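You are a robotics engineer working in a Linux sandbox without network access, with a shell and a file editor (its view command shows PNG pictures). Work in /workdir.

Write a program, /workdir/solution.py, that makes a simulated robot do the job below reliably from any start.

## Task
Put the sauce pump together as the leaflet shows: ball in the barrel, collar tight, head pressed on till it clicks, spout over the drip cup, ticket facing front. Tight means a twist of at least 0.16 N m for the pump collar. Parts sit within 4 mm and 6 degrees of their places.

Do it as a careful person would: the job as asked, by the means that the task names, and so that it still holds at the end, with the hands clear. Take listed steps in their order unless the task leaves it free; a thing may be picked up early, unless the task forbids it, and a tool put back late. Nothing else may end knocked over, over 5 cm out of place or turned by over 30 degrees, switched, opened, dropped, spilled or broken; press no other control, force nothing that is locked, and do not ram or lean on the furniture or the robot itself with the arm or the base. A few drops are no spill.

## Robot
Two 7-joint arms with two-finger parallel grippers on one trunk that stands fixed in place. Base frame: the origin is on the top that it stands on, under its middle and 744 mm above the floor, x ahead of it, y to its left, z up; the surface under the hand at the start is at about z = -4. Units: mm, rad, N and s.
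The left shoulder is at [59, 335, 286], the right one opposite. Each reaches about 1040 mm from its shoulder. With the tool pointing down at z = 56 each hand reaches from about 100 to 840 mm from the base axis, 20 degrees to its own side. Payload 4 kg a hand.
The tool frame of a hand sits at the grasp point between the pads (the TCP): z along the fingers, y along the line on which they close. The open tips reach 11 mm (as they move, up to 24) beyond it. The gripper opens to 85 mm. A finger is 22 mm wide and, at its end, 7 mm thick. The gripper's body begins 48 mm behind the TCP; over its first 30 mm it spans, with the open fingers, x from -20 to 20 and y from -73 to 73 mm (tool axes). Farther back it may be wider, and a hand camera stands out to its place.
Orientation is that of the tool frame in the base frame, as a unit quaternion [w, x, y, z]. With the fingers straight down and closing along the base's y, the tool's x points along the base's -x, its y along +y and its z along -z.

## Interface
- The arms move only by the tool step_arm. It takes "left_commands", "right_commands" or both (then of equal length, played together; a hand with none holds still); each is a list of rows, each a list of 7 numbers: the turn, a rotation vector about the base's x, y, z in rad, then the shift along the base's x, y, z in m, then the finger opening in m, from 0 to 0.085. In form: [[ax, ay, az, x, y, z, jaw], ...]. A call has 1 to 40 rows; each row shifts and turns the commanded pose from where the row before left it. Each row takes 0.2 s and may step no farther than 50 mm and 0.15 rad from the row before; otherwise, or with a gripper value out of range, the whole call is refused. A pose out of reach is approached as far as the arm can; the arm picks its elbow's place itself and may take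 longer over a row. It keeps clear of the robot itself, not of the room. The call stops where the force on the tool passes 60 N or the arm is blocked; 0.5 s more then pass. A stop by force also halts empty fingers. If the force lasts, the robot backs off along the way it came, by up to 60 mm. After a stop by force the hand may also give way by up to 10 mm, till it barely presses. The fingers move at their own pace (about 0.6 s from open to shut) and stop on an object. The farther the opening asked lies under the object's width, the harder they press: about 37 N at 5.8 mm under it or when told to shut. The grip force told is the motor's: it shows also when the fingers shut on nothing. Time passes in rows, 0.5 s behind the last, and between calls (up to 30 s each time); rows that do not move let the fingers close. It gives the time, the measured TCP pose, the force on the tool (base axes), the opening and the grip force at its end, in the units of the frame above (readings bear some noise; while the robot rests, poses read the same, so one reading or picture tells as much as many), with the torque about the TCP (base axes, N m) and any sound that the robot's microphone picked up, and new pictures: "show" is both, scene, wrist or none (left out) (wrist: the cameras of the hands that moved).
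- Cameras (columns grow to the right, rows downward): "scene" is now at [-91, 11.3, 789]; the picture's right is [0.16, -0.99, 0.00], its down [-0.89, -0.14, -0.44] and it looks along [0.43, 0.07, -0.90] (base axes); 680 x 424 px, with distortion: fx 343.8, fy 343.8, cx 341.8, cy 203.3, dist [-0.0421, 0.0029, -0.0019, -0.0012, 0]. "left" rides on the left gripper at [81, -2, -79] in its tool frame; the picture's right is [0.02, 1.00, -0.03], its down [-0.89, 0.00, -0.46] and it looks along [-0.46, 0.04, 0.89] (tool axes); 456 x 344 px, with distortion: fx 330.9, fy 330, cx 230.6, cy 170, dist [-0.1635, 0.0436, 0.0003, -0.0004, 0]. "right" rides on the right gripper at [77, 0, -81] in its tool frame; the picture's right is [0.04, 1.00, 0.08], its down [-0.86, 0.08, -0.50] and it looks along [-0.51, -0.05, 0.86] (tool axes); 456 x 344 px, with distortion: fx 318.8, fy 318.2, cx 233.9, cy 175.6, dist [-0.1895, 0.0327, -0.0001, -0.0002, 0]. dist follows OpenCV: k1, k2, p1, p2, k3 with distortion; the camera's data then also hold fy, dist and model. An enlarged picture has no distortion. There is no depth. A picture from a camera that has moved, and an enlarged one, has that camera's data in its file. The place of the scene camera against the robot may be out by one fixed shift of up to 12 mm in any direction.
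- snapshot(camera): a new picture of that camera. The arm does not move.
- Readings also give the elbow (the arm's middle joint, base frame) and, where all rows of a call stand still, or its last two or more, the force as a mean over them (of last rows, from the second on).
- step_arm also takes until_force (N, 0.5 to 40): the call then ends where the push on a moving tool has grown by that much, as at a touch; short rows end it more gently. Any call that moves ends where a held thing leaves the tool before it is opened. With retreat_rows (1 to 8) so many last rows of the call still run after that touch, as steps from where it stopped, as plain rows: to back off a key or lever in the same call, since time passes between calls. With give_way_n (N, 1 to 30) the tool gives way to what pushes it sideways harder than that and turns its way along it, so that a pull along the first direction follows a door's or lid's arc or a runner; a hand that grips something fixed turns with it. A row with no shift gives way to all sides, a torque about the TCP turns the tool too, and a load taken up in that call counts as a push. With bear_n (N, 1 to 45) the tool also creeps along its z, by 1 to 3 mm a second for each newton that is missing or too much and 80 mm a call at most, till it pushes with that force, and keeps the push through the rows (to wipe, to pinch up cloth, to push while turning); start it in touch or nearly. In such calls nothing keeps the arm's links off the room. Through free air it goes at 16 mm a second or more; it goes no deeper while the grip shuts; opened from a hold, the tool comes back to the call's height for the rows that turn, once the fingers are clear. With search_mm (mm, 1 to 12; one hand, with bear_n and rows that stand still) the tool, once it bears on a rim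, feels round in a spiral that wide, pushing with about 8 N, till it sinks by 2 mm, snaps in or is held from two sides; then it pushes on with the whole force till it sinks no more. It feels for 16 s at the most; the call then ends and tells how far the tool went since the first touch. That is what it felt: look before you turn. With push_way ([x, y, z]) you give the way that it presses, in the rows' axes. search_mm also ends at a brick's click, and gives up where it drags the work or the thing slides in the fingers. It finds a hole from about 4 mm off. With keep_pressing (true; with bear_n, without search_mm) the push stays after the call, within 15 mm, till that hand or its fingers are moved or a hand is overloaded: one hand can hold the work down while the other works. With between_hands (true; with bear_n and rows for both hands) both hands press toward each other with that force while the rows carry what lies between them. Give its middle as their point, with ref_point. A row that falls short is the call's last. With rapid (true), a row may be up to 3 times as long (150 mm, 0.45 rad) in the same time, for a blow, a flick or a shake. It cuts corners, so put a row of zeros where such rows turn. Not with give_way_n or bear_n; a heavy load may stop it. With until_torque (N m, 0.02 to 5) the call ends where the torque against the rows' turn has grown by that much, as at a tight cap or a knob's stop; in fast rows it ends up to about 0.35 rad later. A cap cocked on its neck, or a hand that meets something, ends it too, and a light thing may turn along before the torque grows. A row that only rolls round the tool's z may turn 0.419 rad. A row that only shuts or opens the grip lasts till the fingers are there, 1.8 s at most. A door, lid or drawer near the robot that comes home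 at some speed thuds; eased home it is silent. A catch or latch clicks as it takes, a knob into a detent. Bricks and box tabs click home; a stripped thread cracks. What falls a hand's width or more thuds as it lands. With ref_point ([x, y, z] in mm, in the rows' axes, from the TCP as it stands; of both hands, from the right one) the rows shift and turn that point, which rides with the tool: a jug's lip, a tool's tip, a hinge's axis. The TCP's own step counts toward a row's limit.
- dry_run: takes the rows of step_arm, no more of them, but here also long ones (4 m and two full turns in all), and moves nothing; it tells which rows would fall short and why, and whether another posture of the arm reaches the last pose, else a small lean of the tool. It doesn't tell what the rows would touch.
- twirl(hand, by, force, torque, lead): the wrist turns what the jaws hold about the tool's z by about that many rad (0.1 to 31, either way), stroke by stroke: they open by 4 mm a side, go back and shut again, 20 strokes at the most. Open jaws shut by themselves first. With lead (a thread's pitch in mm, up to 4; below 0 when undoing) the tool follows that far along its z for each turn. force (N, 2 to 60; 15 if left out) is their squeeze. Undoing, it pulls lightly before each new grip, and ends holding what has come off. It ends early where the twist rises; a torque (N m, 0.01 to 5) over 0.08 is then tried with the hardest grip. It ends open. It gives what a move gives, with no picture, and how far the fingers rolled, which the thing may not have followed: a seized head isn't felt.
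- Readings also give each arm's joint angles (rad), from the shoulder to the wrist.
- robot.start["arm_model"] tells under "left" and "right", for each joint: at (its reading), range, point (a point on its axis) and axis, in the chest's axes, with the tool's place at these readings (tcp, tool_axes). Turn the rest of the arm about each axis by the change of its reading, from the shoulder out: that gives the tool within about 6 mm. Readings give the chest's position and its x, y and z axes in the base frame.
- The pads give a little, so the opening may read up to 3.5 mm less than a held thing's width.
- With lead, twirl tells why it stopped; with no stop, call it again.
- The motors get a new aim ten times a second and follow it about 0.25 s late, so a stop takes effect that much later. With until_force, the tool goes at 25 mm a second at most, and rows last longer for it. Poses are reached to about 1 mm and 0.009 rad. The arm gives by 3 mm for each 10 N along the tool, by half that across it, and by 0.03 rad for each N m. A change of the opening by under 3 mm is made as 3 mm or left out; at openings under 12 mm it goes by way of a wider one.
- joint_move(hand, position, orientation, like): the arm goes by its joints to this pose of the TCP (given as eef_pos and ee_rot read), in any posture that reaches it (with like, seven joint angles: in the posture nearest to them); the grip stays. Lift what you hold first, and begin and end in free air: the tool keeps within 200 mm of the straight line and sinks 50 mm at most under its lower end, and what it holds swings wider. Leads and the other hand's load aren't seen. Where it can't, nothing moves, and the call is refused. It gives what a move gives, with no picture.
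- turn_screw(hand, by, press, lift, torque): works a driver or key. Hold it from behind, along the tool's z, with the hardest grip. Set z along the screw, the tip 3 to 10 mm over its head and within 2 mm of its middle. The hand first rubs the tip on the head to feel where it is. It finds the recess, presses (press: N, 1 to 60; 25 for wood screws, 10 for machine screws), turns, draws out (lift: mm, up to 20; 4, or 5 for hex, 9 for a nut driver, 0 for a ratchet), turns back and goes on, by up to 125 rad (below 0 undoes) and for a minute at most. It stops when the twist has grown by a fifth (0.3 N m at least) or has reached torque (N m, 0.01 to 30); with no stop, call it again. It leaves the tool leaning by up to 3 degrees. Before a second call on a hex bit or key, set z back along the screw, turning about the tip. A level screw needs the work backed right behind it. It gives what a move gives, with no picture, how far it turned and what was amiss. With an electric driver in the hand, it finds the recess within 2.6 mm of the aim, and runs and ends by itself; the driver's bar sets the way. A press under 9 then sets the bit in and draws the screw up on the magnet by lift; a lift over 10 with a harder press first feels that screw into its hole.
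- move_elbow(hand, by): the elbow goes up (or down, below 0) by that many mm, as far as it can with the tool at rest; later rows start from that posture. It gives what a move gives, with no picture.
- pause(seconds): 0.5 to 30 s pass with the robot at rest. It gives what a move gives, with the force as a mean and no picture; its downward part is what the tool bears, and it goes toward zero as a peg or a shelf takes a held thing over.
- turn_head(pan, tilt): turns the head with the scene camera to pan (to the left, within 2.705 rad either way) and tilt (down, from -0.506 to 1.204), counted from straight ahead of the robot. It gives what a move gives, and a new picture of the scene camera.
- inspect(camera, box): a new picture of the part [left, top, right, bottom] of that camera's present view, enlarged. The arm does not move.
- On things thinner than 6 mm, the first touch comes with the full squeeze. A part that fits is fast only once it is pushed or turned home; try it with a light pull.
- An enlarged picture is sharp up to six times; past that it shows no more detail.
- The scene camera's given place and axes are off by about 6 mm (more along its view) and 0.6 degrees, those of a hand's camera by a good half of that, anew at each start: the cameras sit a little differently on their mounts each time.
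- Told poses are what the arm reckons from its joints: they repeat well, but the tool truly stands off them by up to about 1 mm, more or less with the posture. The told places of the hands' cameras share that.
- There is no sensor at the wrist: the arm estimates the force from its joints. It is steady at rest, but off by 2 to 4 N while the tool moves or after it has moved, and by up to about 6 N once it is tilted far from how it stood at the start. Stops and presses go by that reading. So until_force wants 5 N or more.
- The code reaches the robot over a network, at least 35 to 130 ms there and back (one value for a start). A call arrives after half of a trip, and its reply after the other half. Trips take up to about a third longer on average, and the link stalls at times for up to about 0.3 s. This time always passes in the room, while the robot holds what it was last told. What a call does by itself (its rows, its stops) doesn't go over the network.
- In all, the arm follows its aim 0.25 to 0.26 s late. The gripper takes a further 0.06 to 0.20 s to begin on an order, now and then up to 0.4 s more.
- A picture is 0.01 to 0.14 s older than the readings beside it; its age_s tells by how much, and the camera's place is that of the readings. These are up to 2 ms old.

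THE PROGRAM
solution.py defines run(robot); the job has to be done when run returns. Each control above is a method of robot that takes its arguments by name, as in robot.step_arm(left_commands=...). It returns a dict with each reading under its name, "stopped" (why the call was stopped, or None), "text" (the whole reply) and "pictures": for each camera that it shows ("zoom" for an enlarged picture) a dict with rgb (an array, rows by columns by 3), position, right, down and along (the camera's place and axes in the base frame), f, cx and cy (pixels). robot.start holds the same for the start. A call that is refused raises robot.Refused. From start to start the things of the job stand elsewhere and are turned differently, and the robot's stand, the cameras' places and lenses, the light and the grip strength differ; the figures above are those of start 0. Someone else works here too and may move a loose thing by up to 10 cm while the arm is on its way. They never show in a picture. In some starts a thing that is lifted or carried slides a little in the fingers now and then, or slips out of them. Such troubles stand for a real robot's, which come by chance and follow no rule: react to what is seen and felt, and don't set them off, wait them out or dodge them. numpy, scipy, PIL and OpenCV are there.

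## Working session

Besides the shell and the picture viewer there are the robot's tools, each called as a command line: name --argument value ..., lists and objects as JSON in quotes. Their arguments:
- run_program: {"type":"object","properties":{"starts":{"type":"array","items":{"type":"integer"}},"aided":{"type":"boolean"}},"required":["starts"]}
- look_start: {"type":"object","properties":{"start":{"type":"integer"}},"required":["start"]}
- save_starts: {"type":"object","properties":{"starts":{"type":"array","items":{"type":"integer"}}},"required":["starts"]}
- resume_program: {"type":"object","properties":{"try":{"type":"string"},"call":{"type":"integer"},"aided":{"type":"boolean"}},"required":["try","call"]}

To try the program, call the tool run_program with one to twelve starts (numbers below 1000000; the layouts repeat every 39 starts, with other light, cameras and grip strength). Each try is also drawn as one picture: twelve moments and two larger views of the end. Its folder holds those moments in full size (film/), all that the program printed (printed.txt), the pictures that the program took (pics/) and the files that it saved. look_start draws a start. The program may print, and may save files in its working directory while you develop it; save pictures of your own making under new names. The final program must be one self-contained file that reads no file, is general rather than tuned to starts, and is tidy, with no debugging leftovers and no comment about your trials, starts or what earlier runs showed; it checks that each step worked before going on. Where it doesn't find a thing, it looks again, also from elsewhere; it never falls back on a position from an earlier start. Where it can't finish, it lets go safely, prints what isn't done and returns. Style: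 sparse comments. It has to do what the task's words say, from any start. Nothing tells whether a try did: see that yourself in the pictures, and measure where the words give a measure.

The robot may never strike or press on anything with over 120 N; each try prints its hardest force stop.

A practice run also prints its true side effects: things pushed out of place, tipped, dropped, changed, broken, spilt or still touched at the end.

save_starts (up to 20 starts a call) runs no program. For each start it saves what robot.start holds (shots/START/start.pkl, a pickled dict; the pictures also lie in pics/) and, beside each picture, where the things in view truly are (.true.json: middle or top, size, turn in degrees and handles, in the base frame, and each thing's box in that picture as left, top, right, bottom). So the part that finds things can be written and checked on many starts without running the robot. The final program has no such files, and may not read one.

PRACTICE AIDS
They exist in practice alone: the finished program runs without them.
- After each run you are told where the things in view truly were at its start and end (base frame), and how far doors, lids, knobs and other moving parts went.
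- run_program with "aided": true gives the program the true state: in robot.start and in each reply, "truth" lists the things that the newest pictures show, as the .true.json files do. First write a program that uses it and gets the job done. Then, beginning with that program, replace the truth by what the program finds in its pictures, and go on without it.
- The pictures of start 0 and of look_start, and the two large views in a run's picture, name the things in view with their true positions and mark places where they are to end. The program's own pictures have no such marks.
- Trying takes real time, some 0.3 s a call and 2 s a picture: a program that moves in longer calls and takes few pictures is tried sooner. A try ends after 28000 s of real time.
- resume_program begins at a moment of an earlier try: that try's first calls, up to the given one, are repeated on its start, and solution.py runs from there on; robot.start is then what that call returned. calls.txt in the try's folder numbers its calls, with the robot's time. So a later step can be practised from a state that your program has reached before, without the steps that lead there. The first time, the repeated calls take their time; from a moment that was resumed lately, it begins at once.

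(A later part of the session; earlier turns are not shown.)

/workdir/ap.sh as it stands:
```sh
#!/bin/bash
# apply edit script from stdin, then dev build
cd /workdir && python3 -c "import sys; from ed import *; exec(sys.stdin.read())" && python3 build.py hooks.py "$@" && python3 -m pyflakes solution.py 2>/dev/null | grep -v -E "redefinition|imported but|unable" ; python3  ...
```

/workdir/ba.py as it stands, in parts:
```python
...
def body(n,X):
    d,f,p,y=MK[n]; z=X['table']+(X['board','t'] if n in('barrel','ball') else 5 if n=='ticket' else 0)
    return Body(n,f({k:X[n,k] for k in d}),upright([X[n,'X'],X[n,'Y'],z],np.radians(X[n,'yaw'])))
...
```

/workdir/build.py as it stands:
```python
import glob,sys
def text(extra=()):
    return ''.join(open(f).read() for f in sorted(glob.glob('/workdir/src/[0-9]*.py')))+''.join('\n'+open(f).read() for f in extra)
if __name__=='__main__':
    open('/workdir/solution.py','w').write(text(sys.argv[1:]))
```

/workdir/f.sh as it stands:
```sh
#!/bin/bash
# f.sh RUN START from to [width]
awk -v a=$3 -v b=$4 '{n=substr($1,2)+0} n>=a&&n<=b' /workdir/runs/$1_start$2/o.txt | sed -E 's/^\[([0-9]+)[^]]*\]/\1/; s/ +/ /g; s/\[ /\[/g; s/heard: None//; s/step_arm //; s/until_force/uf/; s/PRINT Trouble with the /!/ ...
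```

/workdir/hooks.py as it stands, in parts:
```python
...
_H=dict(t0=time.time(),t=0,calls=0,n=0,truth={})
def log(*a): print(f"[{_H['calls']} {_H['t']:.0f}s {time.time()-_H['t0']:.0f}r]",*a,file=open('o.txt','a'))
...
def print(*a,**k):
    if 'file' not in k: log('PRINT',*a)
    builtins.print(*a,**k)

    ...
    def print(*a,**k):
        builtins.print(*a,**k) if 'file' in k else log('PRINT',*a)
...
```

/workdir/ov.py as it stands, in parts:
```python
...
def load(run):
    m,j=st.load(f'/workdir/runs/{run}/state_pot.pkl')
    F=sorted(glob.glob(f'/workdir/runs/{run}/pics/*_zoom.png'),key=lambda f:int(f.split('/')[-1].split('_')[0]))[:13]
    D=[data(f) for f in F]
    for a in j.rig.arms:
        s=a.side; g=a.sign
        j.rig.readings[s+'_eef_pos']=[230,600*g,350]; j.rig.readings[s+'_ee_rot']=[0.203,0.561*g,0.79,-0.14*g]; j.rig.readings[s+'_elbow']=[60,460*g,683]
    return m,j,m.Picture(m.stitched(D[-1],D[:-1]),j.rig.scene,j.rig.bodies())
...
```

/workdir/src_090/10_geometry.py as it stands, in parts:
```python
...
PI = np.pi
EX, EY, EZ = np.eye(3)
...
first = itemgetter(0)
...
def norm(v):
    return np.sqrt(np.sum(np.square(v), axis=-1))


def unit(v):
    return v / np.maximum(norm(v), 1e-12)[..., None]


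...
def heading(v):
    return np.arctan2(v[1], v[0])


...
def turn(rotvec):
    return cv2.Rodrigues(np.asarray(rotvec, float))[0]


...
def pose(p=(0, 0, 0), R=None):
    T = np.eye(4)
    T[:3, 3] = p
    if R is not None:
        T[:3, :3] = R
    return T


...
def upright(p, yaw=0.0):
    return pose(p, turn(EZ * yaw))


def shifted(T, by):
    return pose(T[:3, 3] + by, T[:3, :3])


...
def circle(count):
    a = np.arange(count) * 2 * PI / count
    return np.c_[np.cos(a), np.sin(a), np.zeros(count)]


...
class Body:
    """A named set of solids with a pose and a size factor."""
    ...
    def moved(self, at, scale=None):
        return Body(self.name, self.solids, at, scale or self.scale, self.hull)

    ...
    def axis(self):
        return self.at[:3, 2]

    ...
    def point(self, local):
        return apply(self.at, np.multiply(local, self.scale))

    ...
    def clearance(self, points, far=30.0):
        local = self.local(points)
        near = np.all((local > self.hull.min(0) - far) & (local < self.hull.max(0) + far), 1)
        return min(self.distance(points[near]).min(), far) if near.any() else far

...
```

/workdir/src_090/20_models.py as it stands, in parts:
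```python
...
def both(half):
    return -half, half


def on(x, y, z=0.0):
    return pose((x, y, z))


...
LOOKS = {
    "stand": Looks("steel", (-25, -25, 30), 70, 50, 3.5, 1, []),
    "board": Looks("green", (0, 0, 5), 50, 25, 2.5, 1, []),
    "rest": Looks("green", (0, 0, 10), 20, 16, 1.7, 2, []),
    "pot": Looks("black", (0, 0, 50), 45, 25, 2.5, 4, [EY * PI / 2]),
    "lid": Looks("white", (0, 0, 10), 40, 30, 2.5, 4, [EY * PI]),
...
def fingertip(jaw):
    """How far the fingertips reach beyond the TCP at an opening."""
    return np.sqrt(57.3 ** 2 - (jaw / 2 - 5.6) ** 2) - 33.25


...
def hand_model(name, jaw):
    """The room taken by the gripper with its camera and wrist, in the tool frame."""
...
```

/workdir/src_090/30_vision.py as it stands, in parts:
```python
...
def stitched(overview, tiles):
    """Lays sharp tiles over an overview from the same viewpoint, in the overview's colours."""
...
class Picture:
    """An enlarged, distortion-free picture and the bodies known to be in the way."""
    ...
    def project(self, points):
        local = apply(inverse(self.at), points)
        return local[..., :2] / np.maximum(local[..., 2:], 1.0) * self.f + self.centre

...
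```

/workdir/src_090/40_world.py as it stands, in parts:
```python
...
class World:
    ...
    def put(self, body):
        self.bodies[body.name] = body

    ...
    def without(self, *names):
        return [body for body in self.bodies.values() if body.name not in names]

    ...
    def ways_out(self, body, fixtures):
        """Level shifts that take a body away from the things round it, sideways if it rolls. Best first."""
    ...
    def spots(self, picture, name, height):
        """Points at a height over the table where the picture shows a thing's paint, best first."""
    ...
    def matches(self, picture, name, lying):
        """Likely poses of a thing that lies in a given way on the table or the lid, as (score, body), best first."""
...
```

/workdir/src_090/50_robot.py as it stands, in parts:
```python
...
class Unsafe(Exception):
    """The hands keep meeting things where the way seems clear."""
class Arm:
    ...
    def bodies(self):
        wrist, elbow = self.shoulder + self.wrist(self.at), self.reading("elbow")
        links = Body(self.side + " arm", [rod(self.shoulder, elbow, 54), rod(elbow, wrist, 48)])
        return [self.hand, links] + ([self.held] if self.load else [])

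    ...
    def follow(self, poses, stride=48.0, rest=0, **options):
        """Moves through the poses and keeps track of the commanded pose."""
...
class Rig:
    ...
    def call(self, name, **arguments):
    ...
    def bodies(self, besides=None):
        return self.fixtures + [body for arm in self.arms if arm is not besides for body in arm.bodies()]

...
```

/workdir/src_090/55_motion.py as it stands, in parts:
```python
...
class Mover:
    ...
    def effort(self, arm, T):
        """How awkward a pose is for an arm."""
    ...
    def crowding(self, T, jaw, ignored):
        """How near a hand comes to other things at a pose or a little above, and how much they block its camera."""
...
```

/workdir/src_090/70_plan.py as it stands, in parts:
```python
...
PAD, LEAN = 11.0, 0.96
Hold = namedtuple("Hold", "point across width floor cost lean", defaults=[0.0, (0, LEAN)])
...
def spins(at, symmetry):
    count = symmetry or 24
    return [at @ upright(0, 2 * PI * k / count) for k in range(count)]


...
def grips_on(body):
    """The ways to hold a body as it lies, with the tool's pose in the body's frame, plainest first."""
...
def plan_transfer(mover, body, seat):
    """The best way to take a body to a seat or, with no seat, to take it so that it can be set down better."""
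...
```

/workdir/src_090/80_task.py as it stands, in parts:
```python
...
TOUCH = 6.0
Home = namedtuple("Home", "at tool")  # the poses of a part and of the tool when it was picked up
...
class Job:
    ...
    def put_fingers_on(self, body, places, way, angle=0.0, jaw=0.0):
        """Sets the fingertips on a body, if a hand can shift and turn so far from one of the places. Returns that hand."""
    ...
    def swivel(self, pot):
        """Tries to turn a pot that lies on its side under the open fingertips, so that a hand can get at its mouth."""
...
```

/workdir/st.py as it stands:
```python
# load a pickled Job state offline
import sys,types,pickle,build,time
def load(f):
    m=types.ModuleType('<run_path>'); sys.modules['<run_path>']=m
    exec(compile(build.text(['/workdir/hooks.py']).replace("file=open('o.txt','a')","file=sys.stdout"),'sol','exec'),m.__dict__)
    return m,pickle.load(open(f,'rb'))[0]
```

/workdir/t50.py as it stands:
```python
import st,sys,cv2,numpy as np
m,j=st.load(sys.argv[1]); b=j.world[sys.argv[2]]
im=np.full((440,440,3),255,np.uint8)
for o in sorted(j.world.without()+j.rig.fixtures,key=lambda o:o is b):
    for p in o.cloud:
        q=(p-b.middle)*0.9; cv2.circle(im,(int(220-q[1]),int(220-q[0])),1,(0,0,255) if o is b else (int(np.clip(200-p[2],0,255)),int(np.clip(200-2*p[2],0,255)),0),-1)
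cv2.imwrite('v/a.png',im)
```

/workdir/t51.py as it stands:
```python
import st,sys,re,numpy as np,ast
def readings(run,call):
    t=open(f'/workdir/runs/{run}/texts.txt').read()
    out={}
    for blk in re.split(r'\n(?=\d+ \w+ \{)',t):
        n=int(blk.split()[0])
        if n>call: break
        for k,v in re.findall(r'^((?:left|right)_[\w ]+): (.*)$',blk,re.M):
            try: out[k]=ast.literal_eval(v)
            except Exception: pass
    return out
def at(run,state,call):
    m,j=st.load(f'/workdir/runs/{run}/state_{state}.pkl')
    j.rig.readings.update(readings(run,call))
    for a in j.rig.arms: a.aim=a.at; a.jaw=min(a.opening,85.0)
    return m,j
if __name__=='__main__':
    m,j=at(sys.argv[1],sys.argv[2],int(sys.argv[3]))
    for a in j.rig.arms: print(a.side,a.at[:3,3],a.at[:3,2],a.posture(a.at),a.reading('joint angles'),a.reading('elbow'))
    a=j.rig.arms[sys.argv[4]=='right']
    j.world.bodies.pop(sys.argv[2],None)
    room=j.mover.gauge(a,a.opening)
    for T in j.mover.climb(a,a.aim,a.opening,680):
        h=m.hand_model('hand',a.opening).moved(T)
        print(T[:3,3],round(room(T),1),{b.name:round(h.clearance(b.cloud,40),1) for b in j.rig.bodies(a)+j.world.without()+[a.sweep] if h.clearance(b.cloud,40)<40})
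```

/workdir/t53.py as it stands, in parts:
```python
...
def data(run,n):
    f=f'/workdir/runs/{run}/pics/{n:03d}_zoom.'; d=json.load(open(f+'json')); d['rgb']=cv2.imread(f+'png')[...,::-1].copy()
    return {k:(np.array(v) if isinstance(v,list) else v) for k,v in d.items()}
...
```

View /workdir/v/a.png

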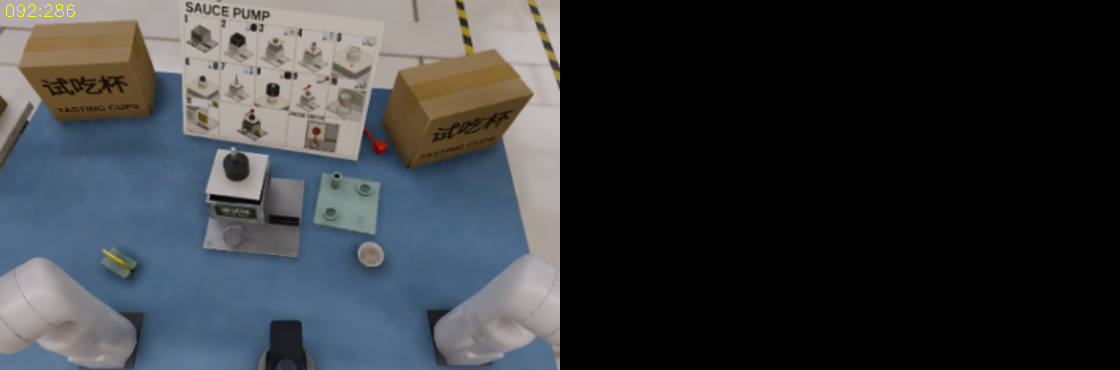

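```bash
cd /workdir && cat > t57.py <<'EOF'
# state with a part where measurement N saw it
import t51,sys,pickle,numpy as np
def make(run,state,call,n):
    m,j=t51.at(run,state,call)
    name,at,scale=pickle.load(open(f'/workdir/runs/{run}/m/{n}.pkl','rb'))[1][0]
    b=j.world[name]; j.homes[name]=m.Home(b.at,m.pose(R=m.DOWN)); j.world.put(b.moved(at))
    pickle.dump((j,call),open(f'/workdir/runs/{run}/state_{call}.pkl','wb'))
    return m,j
if __name__=='__main__': make(sys.argv[1],sys.argv[2],int(sys.argv[3]),sys.argv[4])
EOF
python3 - <<'EOF'
import t57,numpy as np,itertools
m,j=t57.make('092_start286','head',446,62); b=j.world['head']
print('knob',b.point((0,0,17)),'middle',b.middle,'top',b.top,'ways',[w[:2].round().tolist() for w in j.world.ways_out(b,j.rig.fixtures)])
for n in 'leaflet','carton 0','carton 1','carton 2':
    if n in j.world.bodies: o=j.world[n]; print(n,o.origin,round(np.degrees(o.yaw)),round(o.scale,2),round(o.top))
for pt in (0,0,17),(10,0,17),(-30,0,17):
    spot=b.point(pt); ok=[]
    for lean in 0,0.2,-0.2,0.4,-0.4,0.7,-0.7,0.9,-0.9:
        for k,at in enumerate(m.spins(m.upright((*spot[:2],b.top),0),24)):
            T=at@m.pose(R=m.turn(m.EY*lean))@m.on(-m.PAD*np.sign(lean),0)@m.pose(m.EZ*m.fingertip(0),m.DOWN)
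            c=j.mover.crowding(T,0.0,['head'])
            if c<np.inf: ok.append((lean,k*15,round(c),[round(min(j.mover.effort(a,T),99)) for a in j.rig.arms]))
    print(pt,len(ok),sorted(ok,key=lambda o:o[2])[:8])
EOF
python3 t50.py runs/092_start286/state_446.pkl head; grep -n -A6 '"head": \[' src/20_models.py; grep -n -A3 "def middle\|def reach" src/10_geometry.py
```

```text
knob [ 507.7 -237.4   13.4] middle [ 548.4 -224.7   10.4] top 30.62289057604994 ways [[-69.0, -10.0], [-37.0, -16.0], [-16.0, -12.0], [-12.0, -16.0], [-60.0, 7.0], [-40.0, 30.0], [-46.0, 19.0], [-7.0, -19.0]]
leaflet [595.   24.6  -3.7] -12 1.08 284
carton 0 [699.6 480.9  -3.7] 4 1.09 190
carton 1 [620.7 875.2  -3.7] -7 1.01 201
carton 2 [ 560.7 -397.8   -3.7] 16 1.08 191
(0, 0, 17) 12 [(0.7, 150, 0, [7, 2]), (0.9, 150, 0, [8, 4]), (-0.9, 330, 0, [4, 3]), (-0.7, 330, 1, [1, 0]), (-0.9, 315, 3, [4, 3]), (0.9, 165, 5, [6, 8]), (-0.9, 345, 5, [4, 5]), (0.7, 135, 9, [99, 1])]
(10, 0, 17) 15 [(0.7, 150, 0, [6, 2]), (0.9, 150, 0, [8, 4]), (-0.9, 315, 0, [4, 3]), (-0.9, 330, 0, [4, 3]), (0.7, 135, 2, [99, 1]), (-0.7, 315, 2, [99, 0]), (-0.7, 330, 4, [1, 0]), (0.4, 135, 6, [99, 1])]
(-30, 0, 17) 2 [(0.9, 165, 11, [6, 6]), (-0.9, 345, 11, [4, 4])]
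41:    "head": [Round("red", (0, 9.75), 10.9, rims=(0,)),
42-             Round("red", (9.75, 23.6), 16.25),
43-             Round("red", (23.6, 26), (15, 10), rims=(), sides=False),
44-             Round("red", (16, 95), 4.2, at=pose((0, 0, 17.1), turn(EY * -1.591)), rims=()),
45-             Sphere("red", 4.2, on(-94.3, 0, 15.2)),
46-             Round("red", (1, 15), 4.2, at=on(-94.3, 0), rims=())],
47-    "cup": [Round("white", (0, 3), (21.05, 21.45), rims=(0,)),
319:    def middle(self):
320-        return self.point((self.hull.min(0) + self.hull.max(0)) / 2)
321-
322-    @cached_property
323:    def reach(self):
324-        return norm(self.corners - self.middle).max()
325-
326-    @property
```

View /workdir/v/a.png

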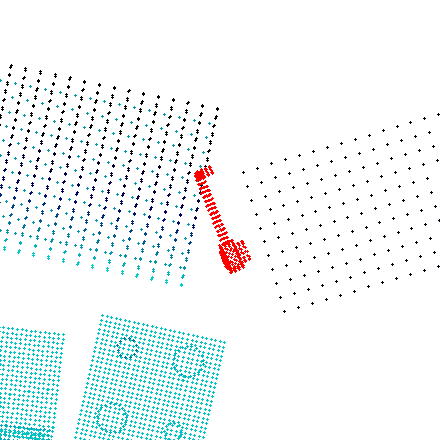

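```bash
cd /workdir && grep -n "rolls(" src/*.py | cut -c1-60 && ./ap.sh <<'EOF'
cut('40','def rolls(body):','class World:','''def is_roller(body):
    return body.name != "ball" and not LOOKS[body.name].symmetry and abs(body.axis[2]) < 0.7


def rolls(body, way):
    return body.name == "ball" or is_roller(body) and abs(unit(way) @ body.axis) < 0.5


''')
sub('40','''"""Level shifts that take a body away from the things round it, sideways if it rolls. Best first."""''','''"""Level shifts that take a body away from the things round it, best first."""''')
sub('40','circle(2 if rolls(body) and body.name != "ball" else 24) @ turn(EZ * (heading(body.axis) + PI / 2)).T','circle(4 if is_roller(body) else 24) @ turn(EZ * heading(body.axis)).T')
cut('80','        for way, leans in itertools.product(ways, ([0], both(0.4), both(0.7))):','    def swivel(self','''        spots = body.middle, body.point(LOOKS[body.name].anchor)
        for way, leans, spot in itertools.product(ways, ([0], both(0.4), both(0.7), both(0.9)), spots):
            rolling = rolls(body, way)
            way = unit(way) * 28 if rolling else way
            spot = spot - unit(way) * 0.3 * min(norm(way), body.top - body.foot) * (rolling or spot is spots[0])
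            places = [at @ pose(R=turn(EY * lean)) @ on(-PAD * np.sign(lean), 0) for lean in leans
                      for at in spins(upright((*spot[:2], body.top), heading(way)), 2 if rolling else 12)]
            if arm := self.put_fingers_on(body, places, way):
                arm.follow([shifted(arm.aim, way)], stride=3, bear_n=TOUCH, push_way=[0, 0, -1])
                self.world.put(body.moved(shifted(body.at, way / (1 + rolling))))
                return arm
        return None

''')
EOF
python3 lint.py | tail -3; cp drop.off drop.json; echo "092_start286/state_446.pkl:head" > resume.txt
```

```text
src/40_world.py:30:def rolls(body):
src/40_world.py:137:        for way in circle(2 if rolls(bod
src/80_task.py:293:            way = unit(way) * 28 if rolls
src/80_task.py:296:                      for at in spins(upr
src/80_task.py:299:                self.world.put(body.moved
stored only set()
self attrs unknown {'ROOM', 'SURE', 'part', 'LIKELY', 'catch', 'ALOFT', 'parent', 'WAYS', 'CLEAR', 'place'}
lines 2509 longest 127
```

resume_program --try "092_start286" --call 446

```text
start 286: the program ran to its end; ended at 837 s after 256 calls; force stops 0; side effects: none; picture: runs/093_start286/film.png
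truly, at the start (base frame, mm): square sauce pot middle [373.0, 257.0, 49.0], turned -78.0 degrees; sauce pot lid middle [512.0, 371.0, 11.0], turned -36.0 degrees; pump barrel middle [407.0, -122.0, 69.0], turned -69.0 degrees; valve ball middle [341.0, -158.0, 9.0], turned 148.0 degrees; pump spring middle [145.0, 173.0, 14.0], turned -131.0 degrees; pump plunger middle [384.0, 54.0, 37.0], turned 37.0 degrees; drip cup middle [225.0, -179.0, 10.0], turned -85.0 degrees; oyster sauce ticket middle [215.0, 346.0, 25.0], turned 59.0 degrees; pump collar middle [112.0, -81.0, 12.0], turned -171.0 degrees; pump head middle [257.0, -263.0, 10.0], turned -78.0 degrees; leaflet middle [622.0, 18.0, 137.0], turned -101.0 degrees; draining board middle [360.0, -147.0, 19.0], turned -103.0 degrees; ticket rest middle [215.0, 346.0, 4.0], turned -121.0 degrees; tasting cups carton middle [561.0, -398.0, 89.0], turned -74.0 degrees
truly, at the end (base frame, mm): square sauce pot middle [372.0, 97.0, 55.0], turned -99.0 degrees; sauce pot lid middle [372.0, 97.0, 116.0], turned -99.0 degrees; pump plunger middle [371.0, 98.0, 161.0], turned 27.0 degrees; drip cup middle [225.0, -179.0, 10.0], turned -85.0 degrees; oyster sauce ticket middle [215.0, 346.0, 25.0], turned 59.0 degrees; pump collar middle [372.0, 97.0, 135.0], turned 135.0 degrees; pump head middle [545.0, -195.0, 9.0], turned -69.0 degrees; ticket rest middle [215.0, 346.0, 4.0], turned -121.0 degrees
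```

```bash
cd /workdir && ./f.sh 093 286 0 999 130 | grep -v "^[0-9]* m[0-9]* .* 0\.[0-3]" | grep -v "NONE\|slide\| lid " | uniq -f1 | head -50
```

```text
446 STEP head
448 miss head 352.1 -200.7 156.8
453 m2 head 0.71 s0.69/0.72@0.8 l0.23/0.41@0.2 r0.79/0.81@0.8 at [548.8 -227.4 13.4] tilt 94.0
453 plan head 0.4r left cost 101.2 grip 63.2 tilt 12 roll -1.7
457 right {'uf': 6.0} pos [501.7, -235.7, 54.8] F [0.0, 0.6, 1.2] open 0.0 TOUCH 
458 right {'bear_n': 6.0, 'push_way': [0, 0, -1]} pos [454.7, -215.8, 38.7] F [1.3, 0.1, 0.3] open 0.0 stop: 
480 m4 head 0.61 s0.64/0.68@0.8 l0.27/0.54@0.1 at [548.1 -223.6 13.3] tilt 92.5
485 m5 head 0.72 s0.71/0.72@0.8 l0.26/0.42@0.1 r0.79/0.82@0.8 at [549.7 -225.8 13.7] tilt 93.8
488 m6 head 0.73 s0.72/0.73@0.8 l0.31/0.44@0.1 r0.79/0.82@0.8 at [549.6 -225.8 13.4] tilt 94.4
488 plan head 0.5r right cost 96.8 grip 61.2 tilt 12 roll 0.0
488 plan head 0.2r left cost 88.6 grip 60.3 tilt 0 roll -1.8
488 plan head 0.4r right cost 100.0 grip 65.4 tilt 12 roll 0.1
490 JOINT right [0.826, 0.333, 1.237, 1.302, -0.319, 1.719, -0.527]
491 JOINT right [0.435, 0.223, 0.595, 1.285, -0.127, 1.674, -0.738]
492 JOINT right [-0.03, 0.211, -0.035, 1.267, 0.005, 1.665, -0.874]
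498 right {'uf': 6.0} pos [508.7, -235.8, 54.9] F [-0.7, 0.0, 2.3] open 0.0 TOUCH 
499 right {'bear_n': 6.0, 'push_way': [0, 0, -1]} pos [440.0, -185.4, 22.4] F [4.2, -2.8, 7.0] open 0.0 stop: 
526 settle s1 41cpu 3
528 m9 head 0.81 s0.80/0.84@0.7 r0.82/0.82@0.3 at [537.2 -199.1 9.9] tilt 179.3
532 m10 head 0.84 s0.81/0.84@0.7 r0.89/0.89@0.6 at [536.8 -199.4 10. ] tilt 179.0
534 m11 head 0.84 s0.80/0.83@0.7 r0.88/0.90@0.6 at [536.7 -199.4 10. ] tilt 178.9
534 plan head 0.1r left cost 83.3 grip 6.0 tilt 36 roll -1.3
534 plan head 0.3r left cost 91.2 grip 8.0 tilt 36 roll -1.5
534 plan head 0.4r left cost 96.2 grip 8.0 tilt 36 roll -1.4
534 plan head 0.4r left cost 95.8 grip 8.0 tilt 36 roll -1.4
534 plan head 0.7r left cost 142.5 grip 27.6 tilt 12 roll -1.7
534 plan head 0.2r left cost 89.7 grip 10.7 tilt 46 roll -1.4
539 right {'uf': 6.0} pos [499.5, -215.9, 50.4] F [0.2, 0.6, 2.0] open 0.0 TOUCH 
540 right {'bear_n': 6.0, 'push_way': [0, 0, -1]} pos [393.8, -266.4, 22.3] F [2.3, 3.1, 4.9] open 0.0 stop: 
549 m12 head -0.01 s0.00/0.02@1.0 l-0.00/-0.01@0.7 r-0.00/-0.04@1.0 at [430. -253. 9.8] tilt 179.4
619 !head: the head is nowhere to be seen.
698 FAIL head the head could not be put in its place
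701 END maxrss 313 cpu 113
```

```bash
cd /workdir && cp src_090/40_world.py src_090/80_task.py src/ && ./ap.sh <<'EOF'
sub('70','''             Hold((-30, 0, 16.5), EZ, 8.4, -20, 60)],''','''             Hold((-30, 0, 16.5), EZ, 8.4, -20, 60), Hold((0, 0, 13), EZ, 26, -20, 60)],''')
EOF
python3 - <<'EOF'
import st,numpy as np
m,j=st.load('runs/092_start286/state_446.pkl'); b=j.world['head']
p=m.plan_transfer(j.mover,b,None)
for g in m.grips_on(b):
    if g.hold.width==26 and abs(g.tool[:3,3]-(0,0,13))@abs(g.tool[:3,0])<99:
        T=b.at@g.tool; h=m.hand_model('hand',g.jaw).moved(T)
        c={o.name:round(h.clearance(o.cloud,20)) for o in j.world.without() if h.clearance(o.cloud,20)<20}
        if min(c.values())>-12: print(round(g.cost,1),round(g.jaw),T[:3,2].round(2),c,round(h.foot-j.world.table,1))
EOF
grep -l "bear_n': 6.0, 'push_way" runs/*/o.txt | wc -l
```

```text
[0 0s 1r] plan head 0.8r NONE
22
```

```bash
cd /workdir && python3 - <<'EOF'
import st,numpy as np
m,j=st.load('runs/092_start286/state_446.pkl'); b=j.world['head']; R=[]
for g in m.grips_on(b):
    if g.hold.width==26:
        T=b.at@g.tool; h=m.hand_model('hand',g.jaw).moved(T)
        c={o.name:round(h.clearance(o.cloud,20)) for o in j.world.without() if h.clearance(o.cloud,20)<20}
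        R.append((min(c.values()),round(g.cost,1),round(g.jaw),T[:3,2].round(2).tolist(),c,round(h.foot-j.world.table,1)))
print(len(R),'spout heading',np.degrees(m.heading(-b.at[:3,0])))
for r in sorted(R,key=lambda r:-r[0])[:4]: print(r)
EOF
grep -h -B1 -A4 "bear_n': 6.0, 'push_way" runs/0[5-8]*/o.txt | grep -E "bear_n|m[0-9]+ .* 0\.[5-9]. s" | sed -E 's/^\[([0-9]+)[^]]*\]/\1/; s/ +/ /g; s/\{.*\}/DRAG/; s/ [slr]-?[0-9.]+\/[-0-9.]+@[0-9.]+//g; s/open.*//' | cut -c1-70 | head -30
```

```text
188 spout heading 22.95216392581375
(-12, np.float64(68.2), 41, [0.0, -0.0, -1.0], {'leaflet': -11, 'carton 2': -12, 'head': 6}, np.float64(4.8))
(-12, np.float64(69.1), 41, [-0.19, -0.08, -0.98], {'leaflet': -11, 'leaflet foot': 18, 'carton 2': -12, 'head': 6}, np.float64(3.4))
(-12, np.float64(70.2), 33, [0.0, -0.0, -1.0], {'leaflet': -11, 'carton 2': -12, 'head': 2}, np.float64(3.8))
(-12, np.float64(71.1), 33, [-0.19, -0.08, -0.98], {'leaflet': -11, 'leaflet foot': 19, 'carton 2': -12, 'head': 2}, np.float64(2.5))
234 step_arm left DRAG pos [229.1, 372.3, 123.4] F [-1.0, 2.4, 4.4] 
258 m13 pot 0.72 at [209.1 374.9 47.2] tilt 89.5 err [0.1 0.9 2.2]
353 step_arm left DRAG pos [436.5, -249.7, 33.2] F [0.2, -2.1, 1.5] 
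384 m22 barrel 0.73 at [ 472.7 -264.3 15.9] tilt 86.4 err [-5.3 -0.3 4
393 step_arm left DRAG pos [438.7, -250.6, 35.8] F [-0.6, -1.2, 2.9] 
437 step_arm left DRAG pos [441.9, -253.4, 35.8] F [0.0, 0.0, 2.8] 
480 step_arm left DRAG pos [441.7, -255.0, 36.1] F [0.0, -1.5, 2.2] 
511 m39 barrel 0.70 at [ 477.7 -271. 15.9] tilt 86.3 err [-5.3 -1. 4.9
520 step_arm left DRAG pos [444.1, -257.7, 35.5] F [0.6, -0.7, 2.5] 
551 m44 barrel 0.70 at [ 478.4 -271.9 15.9] tilt 86.3 err [-4.6 -0.9 4
569 step_arm left DRAG pos [443.6, -260.1, 37.9] F [0.9, -1.5, 1.4] 
613 step_arm left DRAG pos [444.3, -261.1, 35.8] F [1.1, -1.5, 3.0] 
656 step_arm left DRAG pos [445.9, -262.7, 38.0] F [0.6, -2.6, 2.2] 
687 m61 barrel 0.71 at [ 480.3 -274.5 15.9] tilt 86.3 err [-5.7 -0.5 4
697 step_arm left DRAG pos [446.7, -264.0, 40.3] F [-0.5, -1.6, 3.7] 
727 m66 barrel 0.73 at [ 481.2 -276.2 16. ] tilt 86.3 err [-5.8 -0.2 5
736 step_arm left DRAG pos [446.6, -267.1, 37.4] F [-0.1, 0.3, 3.1] 
787 step_arm left DRAG pos [448.3, -267.6, 35.8] F [-1.6, -1.1, 1.1] 
830 step_arm left DRAG pos [448.0, -271.0, 32.6] F [0.0, -0.4, 2.2] 
874 step_arm left DRAG pos [448.4, -272.1, 38.3] F [0.4, -1.3, 3.0] 
904 m89 barrel 0.73 at [ 484.6 -279.8 16. ] tilt 86.3 err [-4.4 -0.8 5
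913 step_arm left DRAG pos [449.3, -274.9, 36.4] F [0.6, -0.6, 1.3] 
944 m94 barrel 0.72 at [ 484.7 -279.9 15.9] tilt 86.3 err [-4.3 -0.9 4
954 step_arm left DRAG pos [449.2, -273.7, 35.3] F [1.2, -0.9, 2.2] 
1006 step_arm left DRAG pos [448.4, -275.9, 36.0] F [1.1, -2.4, 2.7] 
1048 step_arm left DRAG pos [450.2, -276.1, 39.2] F [0.2, -1.9, 2.8] 
1079 m111 barrel 0.73 at [ 485.8 -282.1 16. ] tilt 86.3 err [-4.2 -0.1
1089 step_arm left DRAG pos [449.3, -277.9, 36.2] F [0.3, -1.7, 2.6] 
1132 step_arm left DRAG pos [450.0, -278.8, 38.2] F [0.6, -1.5, 3.6] 
1162 m122 barrel 0.71 at [ 487.1 -282.7 15.9] tilt 86.3 err [-2.9 -0.7
```

```bash
cd /workdir && cp src_090/70_plan.py src/ && ./ap.sh <<'EOF'
cut('80','        for way, leans in itertools.product(ways, ([0], both(0.4), both(0.7))):','    def swivel(self','''        for leans, way in itertools.product(([0], both(0.4), both(0.7)), ways):
            way = unit(way) * 28 if rolls(body) else way
            spot = body.point(LOOKS[body.name].anchor) - 0.3 * way * rolls(body)
            places = [at @ pose(R=turn(EY * lean)) @ on(-PAD * np.sign(lean), 0) for lean in leans
                      for at in spins(upright((*spot[:2], body.top), heading(way)), 2 if rolls(body) else 12)]
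            if arm := self.put_fingers_on(body, places, way, jaw=0 if rolls(body) else 12.5):
                arm.follow([], rest=5, bear_n=2 * TOUCH, push_way=[0, 0, -1])
                arm.follow([shifted(arm.aim, way)], stride=3, bear_n=2 * TOUCH, push_way=[0, 0, -1])
                self.world.put(body.moved(shifted(body.at, way / (2 if rolls(body) else 1))))
                return arm
        return None

''')
EOF
cat > hk2.py <<'EOF'
_mr=Job.make_room
def _mr2(self,body):
    _mr(self,body); log('AFTER',self.world[body.name].middle-body.middle); raise Unsafe('stop')
Job.make_room=_mr2
_fo=Arm.follow
def _fo2(self,poses,*a,**k):
    r=_fo(self,poses,*a,**k)
    if 'bear_n' in k or 'until_force' in k: cv2.imwrite(f"snap{_H['calls']}.png",self.rig.call('snapshot',camera=self.side)['pictures'][self.side]['rgb'][...,::-1])
    return r
Arm.follow=_fo2
EOF
python3 build.py hooks.py hk2.py
```

```text
(no output)
```

resume_program --try "092_start286" --call 446

```text
start 286: the program ran to its end; ended at 699 s after 177 calls; force stops 0; side effects: none; picture: runs/094_start286/film.png
truly, at the start (base frame, mm): square sauce pot middle [373.0, 257.0, 49.0], turned -78.0 degrees; sauce pot lid middle [512.0, 371.0, 11.0], turned -36.0 degrees; pump barrel middle [407.0, -122.0, 69.0], turned -69.0 degrees; valve ball middle [341.0, -158.0, 9.0], turned 148.0 degrees; pump spring middle [145.0, 173.0, 14.0], turned -131.0 degrees; pump plunger middle [384.0, 54.0, 37.0], turned 37.0 degrees; drip cup middle [225.0, -179.0, 10.0], turned -85.0 degrees; oyster sauce ticket middle [215.0, 346.0, 25.0], turned 59.0 degrees; pump collar middle [112.0, -81.0, 12.0], turned -171.0 degrees; pump head middle [257.0, -263.0, 10.0], turned -78.0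 degrees; leaflet middle [622.0, 18.0, 137.0], turned -101.0 degrees; draining board middle [360.0, -147.0, 19.0], turned -103.0 degrees; ticket rest middle [215.0, 346.0, 4.0], turned -121.0 degrees; tasting cups carton middle [561.0, -398.0, 89.0], turned -74.0 degrees
truly, at the end (base frame, mm): square sauce pot middle [372.0, 97.0, 55.0], turned -99.0 degrees; sauce pot lid middle [372.0, 97.0, 116.0], turned -99.0 degrees; pump plunger middle [371.0, 98.0, 161.0], turned 27.0 degrees; drip cup middle [225.0, -179.0, 10.0], turned -85.0 degrees; oyster sauce ticket middle [215.0, 346.0, 25.0], turned 59.0 degrees; pump collar middle [372.0, 97.0, 135.0], turned 135.0 degrees; pump head middle [500.0, -178.0, 9.0], turned -20.0 degrees; ticket rest middle [215.0, 346.0, 4.0], turned -121.0 degrees
```

```bash
cd /workdir && ./f.sh 094 286 0 999 130 | grep -v "^[0-9]* m[0-9]* .* 0\.[0-3]" | grep -v "NONE\|slide\| lid " | uniq -f1 | head -20; python3 -c "
import cv2,glob,numpy as np
cv2.imwrite('v/a.png',np.hstack([cv2.imread(f) for f in sorted(glob.glob('runs/094_start286/snap*.png'))]))"
```

```text
446 STEP head
448 miss head 352.2 -200.7 156.8
453 m2 head 0.72 s0.70/0.73@0.8 l0.29/0.41@0.2 r0.80/0.81@0.8 at [548.7 -227.5 13.4] tilt 94.3
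453 plan head 0.4r left cost 101.4 grip 63.2 tilt 12 roll -1.7
458 right {'uf': 6.0} pos [507.7, -238.5, 54.0] F [-0.7, 0.9, 0.7] open 12.4 TOUCH 
460 right {'bear_n': 12.0, 'push_way': [0, 0, -1]} pos [508.1, -238.4, 53.6] F [-2.4, 0.2, 11.6] open 12.4 stop: 
462 right {'bear_n': 12.0, 'push_way': [0, 0, -1]} pos [448.4, -232.9, 40.6] F [1.3, 0.3, 0.7] open 12.4 stop: 
540 !head: the head is nowhere to be seen.
544 m5 head -0.00 s-0.00/-0.06@1.0 r0.00/0.08@1.0 at [334.6 96.4 194.4] tilt 0.5
619 !head: the head is nowhere to be seen.
619 FAIL head the head could not be put in its place
622 END maxrss 313 cpu 48
```

View /workdir/v/a.png

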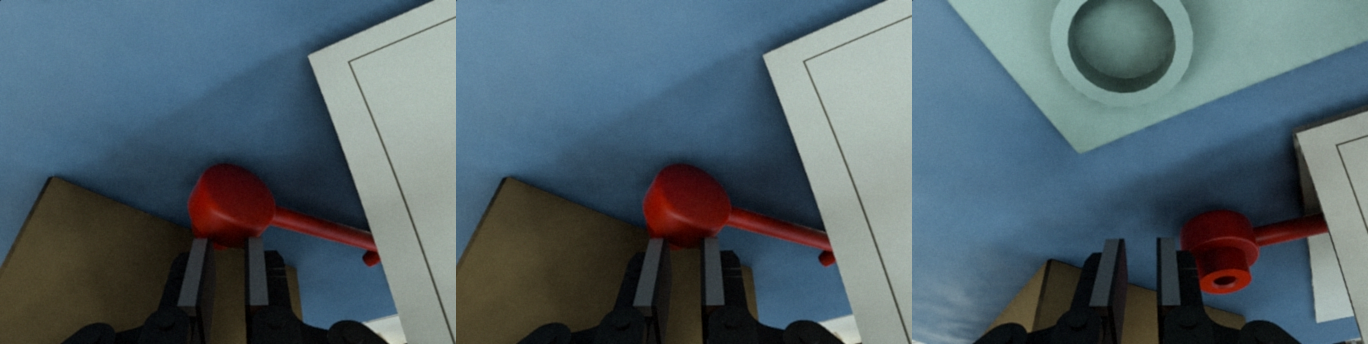

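```bash
cd /workdir && cat > t58.py <<'EOF'
# last overview of a run, matches of a part
import st,sys,glob,json,cv2,numpy as np
from t53 import data
run,state,name=sys.argv[1:4]
m,j=st.load(f'/workdir/runs/{state}'); w=j.world
ns=[int(f[-13:-10]) for f in sorted(glob.glob(f'/workdir/runs/{run}/pics/*_zoom.json')) if json.load(open(f))['f']<420 and json.load(open(f))['position'][2]>700]
n=ns[0]; p=m.Picture(m.stitched(data(run,n),[data(run,k) for k in range(n-12,n)]),j.rig.scene,j.rig.fixtures); w.bodies.pop(name,None)
foot=w['leaflet foot']
for drop in (),('leaflet foot',):
    for d in drop: w.bodies.pop(d)
    for lying in [0*m.EZ]+m.LOOKS[name].lying: print(drop,lying,[(round(s,2),b.middle) for s,b in w.matches(p,name,lying)[:2]])
im=p.image[...,::-1].astype(np.uint8).copy()
for b,c in (foot,(0,255,0)),(w['leaflet'],(0,255,255)): cv2.polylines(im,[cv2.convexHull(p.project(b.corners).astype(np.int32))],True,c,1)
u=p.project(np.array(eval(sys.argv[4]),float)).astype(int); cv2.imwrite('v/a.png',cv2.resize(im[u[1]-100:u[1]+100,u[0]-130:u[0]+130],None,fx=2,fy=2))
EOF
python3 t58.py 094_start286 092_start286/state_446.pkl head 500,-178,9
```

```text
() [0. 0. 0.] []
() [3.1 0.  0. ] []
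() [1.6 0.  0. ] []
() [-1.6 -0.  -0. ] []
('leaflet foot',) [0. 0. 0.] [(np.float64(0.75), array([ 494.7, -177.4,    9.2]))]
('leaflet foot',) [3.1 0.  0. ] [(np.float64(0.75), array([ 499.3, -179. ,   10.1]))]
('leaflet foot',) [1.6 0.  0. ] [(np.float64(0.57), array([ 498.4, -178.6,   13.2]))]
('leaflet foot',) [-1.6 -0.  -0. ] [(np.float64(0.37), array([ 494.2, -176.6,   13.9])), (np.float64(0.33), array([ 503.3, -181.1,   14. ]))]
```

View /workdir/v/a.png

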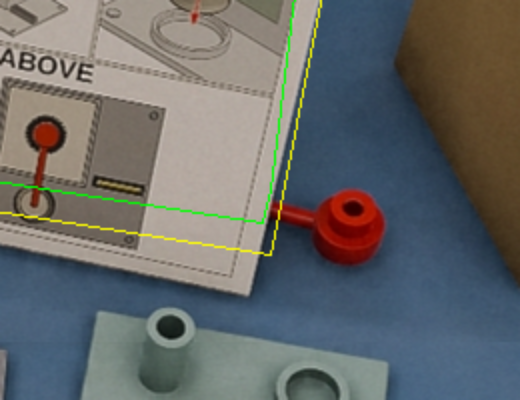

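```bash
cd /workdir && cp src_090/80_task.py src/ && ./ap.sh <<'EOF'
sub('20','both(205), (0, 25))]','both(205), (0, 5))]')
sub('80','''body.top - body.foot)
            places = [at @ pose(R=turn(EY * lean))''','''body.top - body.foot)
            spot = body.point(LOOKS["head"].anchor) if body.name == "head" else spot
            places = [at @ pose(R=turn(EY * lean))''')
sub('80','''            if arm := self.put_fingers_on(body, places, way):
                arm.follow([shifted(arm.aim, way)], stride=3, bear_n=TOUCH, push_way=[0, 0, -1])
''','''            if arm := self.put_fingers_on(body, places, way, jaw=0.0 if rolls(body) else 12.5):
                arm.follow([arm.aim] * 4 + [shifted(arm.aim, way)], stride=3, bear_n=TOUCH, push_way=[0, 0, -1])
''')
EOF
```

```text
(no output)
```

resume_program --try "092_start286" --call 446

```text
start 286: the program ran to its end; ended at 702 s after 177 calls; force stops 0; side effects: none; picture: runs/095_start286/film.png
truly, at the start (base frame, mm): square sauce pot middle [373.0, 257.0, 49.0], turned -78.0 degrees; sauce pot lid middle [512.0, 371.0, 11.0], turned -36.0 degrees; pump barrel middle [407.0, -122.0, 69.0], turned -69.0 degrees; valve ball middle [341.0, -158.0, 9.0], turned 148.0 degrees; pump spring middle [145.0, 173.0, 14.0], turned -131.0 degrees; pump plunger middle [384.0, 54.0, 37.0], turned 37.0 degrees; drip cup middle [225.0, -179.0, 10.0], turned -85.0 degrees; oyster sauce ticket middle [215.0, 346.0, 25.0], turned 59.0 degrees; pump collar middle [112.0, -81.0, 12.0], turned -171.0 degrees; pump head middle [257.0, -263.0, 10.0], turned -78.0 degrees; leaflet middle [622.0, 18.0, 137.0], turned -101.0 degrees; draining board middle [360.0, -147.0, 19.0], turned -103.0 degrees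; ticket rest middle [215.0, 346.0, 4.0], turned -121.0 degrees; tasting cups carton middle [561.0, -398.0, 89.0], turned -74.0 degrees
truly, at the end (base frame, mm): square sauce pot middle [372.0, 97.0, 55.0], turned -99.0 degrees; sauce pot lid middle [372.0, 97.0, 116.0], turned -99.0 degrees; pump plunger middle [371.0, 98.0, 161.0], turned 27.0 degrees; drip cup middle [225.0, -179.0, 10.0], turned -85.0 degrees; oyster sauce ticket middle [215.0, 346.0, 25.0], turned 59.0 degrees; pump collar middle [372.0, 97.0, 135.0], turned 135.0 degrees; pump head middle [549.0, -221.0, 9.0], turned -116.0 degrees; ticket rest middle [215.0, 346.0, 4.0], turned -121.0 degrees
```

```bash
cd /workdir && ./f.sh 095 286 0 999 130 | grep -v "^[0-9]* m[0-9]* .* -\?0\.[0-3][0-9] " | grep -v "NONE\|slide\| lid \|JOINT" | uniq -f1 | head -50
```

```text
446 STEP head
448 miss head 352.2 -200.7 156.8
453 m2 head 0.72 s0.70/0.72@0.8 l0.31/0.41@0.2 r0.80/0.81@0.8 at [548.7 -227.5 13.4] tilt 94.1
453 plan head 0.6r left cost 101.1 grip 63.2 tilt 12 roll -1.7
457 right {'uf': 6.0} pos [501.7, -234.6, 54.3] F [-0.8, 0.4, 1.1] open 12.4 TOUCH 
458 right {'bear_n': 6.0, 'push_way': [0, 0, -1]} pos [454.5, -216.1, 38.7] F [1.2, 0.1, 0.5] open 12.4 stop: 
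540 !head: the head is nowhere to be seen.
619 FAIL head the head could not be put in its place
622 END maxrss 305 cpu 48
```

```bash
cd /workdir && ./ap.sh <<'EOF'
sub('80','''            if arm := self.put_fingers_on(body, places, way, jaw=0.0 if rolls(body) else 12.5):
                arm.follow([arm.aim] * 4 + [shifted(arm.aim, way)], stride=3, bear_n=TOUCH, push_way=[0, 0, -1])
''','''            if arm := self.put_fingers_on(body, places, way, jaw=jaw):
                arm.follow([arm.aim] * 5 + [shifted(arm.aim, way)], stride=3, bear_n=force, push_way=[0, 0, -1])
''')
sub('80','''        for way, leans in itertools.product(ways, ([0]''','''        jaw, force = (0.0, TOUCH) if rolls(body) else (12.5, 2 * TOUCH)
        for way, leans in itertools.product(ways, ([0]''')
EOF
python3 - <<'EOF'
import st,pickle
m,j=st.load('runs/092_start286/state_446.pkl'); w=j.world
w.put(m.Body('leaflet foot',m.LEAFLET_FOOT,w['leaflet'].at,w['leaflet'].scale)); pickle.dump((j,446),open('runs/092_start286/state_446.pkl','wb'))
EOF
```

```text
(no output)
```

resume_program --try "092_start286" --call 446

```text
start 286: the program ran to its end; ended at 743 s after 152 calls; force stops 0; side effects: none; picture: runs/096_start286/film.png
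truly, at the start (base frame, mm): square sauce pot middle [373.0, 257.0, 49.0], turned -78.0 degrees; sauce pot lid middle [512.0, 371.0, 11.0], turned -36.0 degrees; pump barrel middle [407.0, -122.0, 69.0], turned -69.0 degrees; valve ball middle [341.0, -158.0, 9.0], turned 148.0 degrees; pump spring middle [145.0, 173.0, 14.0], turned -131.0 degrees; pump plunger middle [384.0, 54.0, 37.0], turned 37.0 degrees; drip cup middle [225.0, -179.0, 10.0], turned -85.0 degrees; oyster sauce ticket middle [215.0, 346.0, 25.0], turned 59.0 degrees; pump collar middle [112.0, -81.0, 12.0], turned -171.0 degrees; pump head middle [257.0, -263.0, 10.0], turned -78.0 degrees; leaflet middle [622.0, 18.0, 137.0], turned -101.0 degrees; draining board middle [360.0, -147.0, 19.0], turned -103.0 degrees; ticket rest middle [215.0, 346.0, 4.0], turned -121.0 degrees; tasting cups carton middle [561.0, -398.0, 89.0], turned -74.0 degrees
truly, at the end (base frame, mm): square sauce pot middle [372.0, 97.0, 55.0], turned -99.0 degrees; sauce pot lid middle [372.0, 97.0, 116.0], turned -99.0 degrees; pump plunger middle [371.0, 98.0, 161.0], turned 27.0 degrees; drip cup middle [225.0, -179.0, 10.0], turned -85.0 degrees; oyster sauce ticket middle [215.0, 346.0, 25.0], turned 59.0 degrees; pump collar middle [372.0, 97.0, 135.0], turned 135.0 degrees; pump head middle [490.0, -137.0, 9.0], turned -39.0 degrees; ticket rest middle [215.0, 346.0, 4.0], turned -121.0 degrees
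```

```bash
cd /workdir && ./f.sh 096 286 0 999 120 | grep -v "^[0-9]* m[0-9]* [a-z]* -\?0\.[0-3][0-9] " | grep -v "NONE\|slide\| lid \|JOINT\|plan" | uniq -f1 | head -50
```

```text
446 STEP head
448 miss head 352.1 -200.7 156.8
453 m2 head 0.69 s0.70/0.72@0.8 l0.23/0.42@0.2 r0.73/0.76@0.9 at [548.7 -227.4 13.4] tilt 94.0
458 right {'uf': 6.0} pos [508.2, -238.5, 54.1] F [1.2, -0.1, 3.0] open 12.4 TOUCH 
459 right {'bear_n': 12.0, 'push_way': [0, 0, -1]} pos [460.0, -202.4, 39.7] F [0.1, -0.1, 10.9] open 12.8 stop: 
482 m4 head 0.70 s0.82/0.86@0.6 r0.54/0.61@0.3 at [519.3 -183. 2.1] tilt 3.0
484 m5 head 0.50 s0.72/0.83@0.6 r0.33/0.47@0.4 at [502. -175.7 0.3] tilt 3.8
486 m6 head 0.82 s0.83/0.84@0.7 r0.80/0.81@0.3 at [519. -183. 9.9] tilt 179.6
490 m7 head 0.85 s0.84/0.84@0.7 r0.87/0.89@0.6 at [519.5 -183.5 10.8] tilt 179.1
492 m8 head 0.78 s0.78/0.81@0.7 r0.77/0.83@0.6 at [508.3 -177.3 11.3] tilt 178.7
494 m9 head 0.85 s0.83/0.85@0.7 r0.88/0.89@0.6 at [519.6 -183.4 11.5] tilt 178.5
498 right {'uf': 6.0} pos [497.2, -217.3, 48.3] F [0.1, 0.3, 0.9] open 12.8 TOUCH 
499 right {'bear_n': 12.0, 'push_way': [0, 0, -1]} pos [449.7, -170.5, 47.8] F [3.7, -5.4, 12.1] open 13.6 stop: 
526 m12 head 0.45 s0.32/0.47@0.6 r0.63/0.78@0.5 at [497.5 -165. 10.4] tilt 0.8
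528 m13 head 0.74 s0.82/0.89@0.7 r0.71/0.82@0.6 at [496.1 -167.9 9.8] tilt 179.1
530 m14 head 0.74 s0.79/0.87@0.7 r0.71/0.82@0.6 at [496.9 -165.1 9.8] tilt 179.0
535 m15 head 0.64 s0.89/0.90@0.1 r0.64/0.74@0.6 at [495.7 -168.9 9.9] tilt 178.4
537 right {'uf': 8.0} pos [449.7, -163.8, 46.8] F [-0.1, 0.1, 0.4] open 48.0 TOUCH 
539 !head: the fingers did not get hold of the head.
541 miss head 275.1 -217.1 178.5
554 m17 head 0.59 s0.92/0.92@0.1 l0.68/0.76@0.6 r0.54/0.71@0.7 at [499.3 -165. 10.1] tilt 177.8
559 m18 head 0.59 s0.87/0.89@0.3 l0.65/0.73@0.6 r0.52/0.72@0.7 at [498.9 -164.9 10.2] tilt 178.9
561 left {'uf': 8.0} pos [452.4, -164.7, 42.0] F [-1.4, -1.1, 1.1] open 47.2 TOUCH 
563 !head: the fingers did not get hold of the head.
564 miss head 275.1 -215.6 179.0
570 m20 head 0.66 l0.81/0.83@0.7 r0.55/0.73@0.7 at [500.8 -166.9 10.7] tilt 179.5
572 left {'uf': 8.0} pos [453.6, -167.6, 38.4] F [1.8, -1.9, -0.2] open 47.2 TOUCH 
574 !head: the fingers did not get hold of the head.
576 miss head 278.2 -215.3 179.5
589 m22 head 0.87 r0.87/0.88@0.7 at [504. -169.6 10.6] tilt 177.0
591 right {'uf': 8.0} pos [459.1, -168.7, 39.8] F [0.3, 0.5, 0.2] open 48.0 TOUCH 
593 !head: the fingers did not get hold of the head.
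593 FAIL head the head could not be put in its place
597 END maxrss 302 cpu 57
```

```bash
cd /workdir && rm -f drop.json resume.txt && python3 build.py hooks.py && python3 lint.py && diff -r src src_090; cp -r src src_096; ls runs | tail -3
```

```text
ARITY 2058 set()
ARITY 2504 ', '.join((part for part in PARTS if part not in job.done))
UNDEF top self
unused []
stored only set()
self attrs unknown {'CLEAR', 'SURE', 'place', 'parent', 'part', 'ALOFT', 'ROOM', 'catch', 'LIKELY', 'WAYS'}
lines 2505 longest 127
diff -r src/20_models.py src_090/20_models.py
86c86
< LEAFLET_FOOT = [Block("paper", (-52, 100), both(205), (0, 5))]
---
> LEAFLET_FOOT = [Block("paper", (-52, 100), both(205), (0, 25))]
diff -r src/80_task.py src_090/80_task.py
292d291
<         jaw, force = (0.0, TOUCH) if rolls(body) else (12.5, 2 * TOUCH)
296d294
<             spot = body.point(LOOKS["head"].anchor) if body.name == "head" else spot
299,300c297,298
<             if arm := self.put_fingers_on(body, places, way, jaw=jaw):
<                 arm.follow([arm.aim] * 5 + [shifted(arm.aim, way)], stride=3, bear_n=force, push_way=[0, 0, -1])
---
>             if arm := self.put_fingers_on(body, places, way):
>                 arm.follow([shifted(arm.aim, way)], stride=3, bear_n=TOUCH, push_way=[0, 0, -1])
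094_start286
095_start286
096_start286
```

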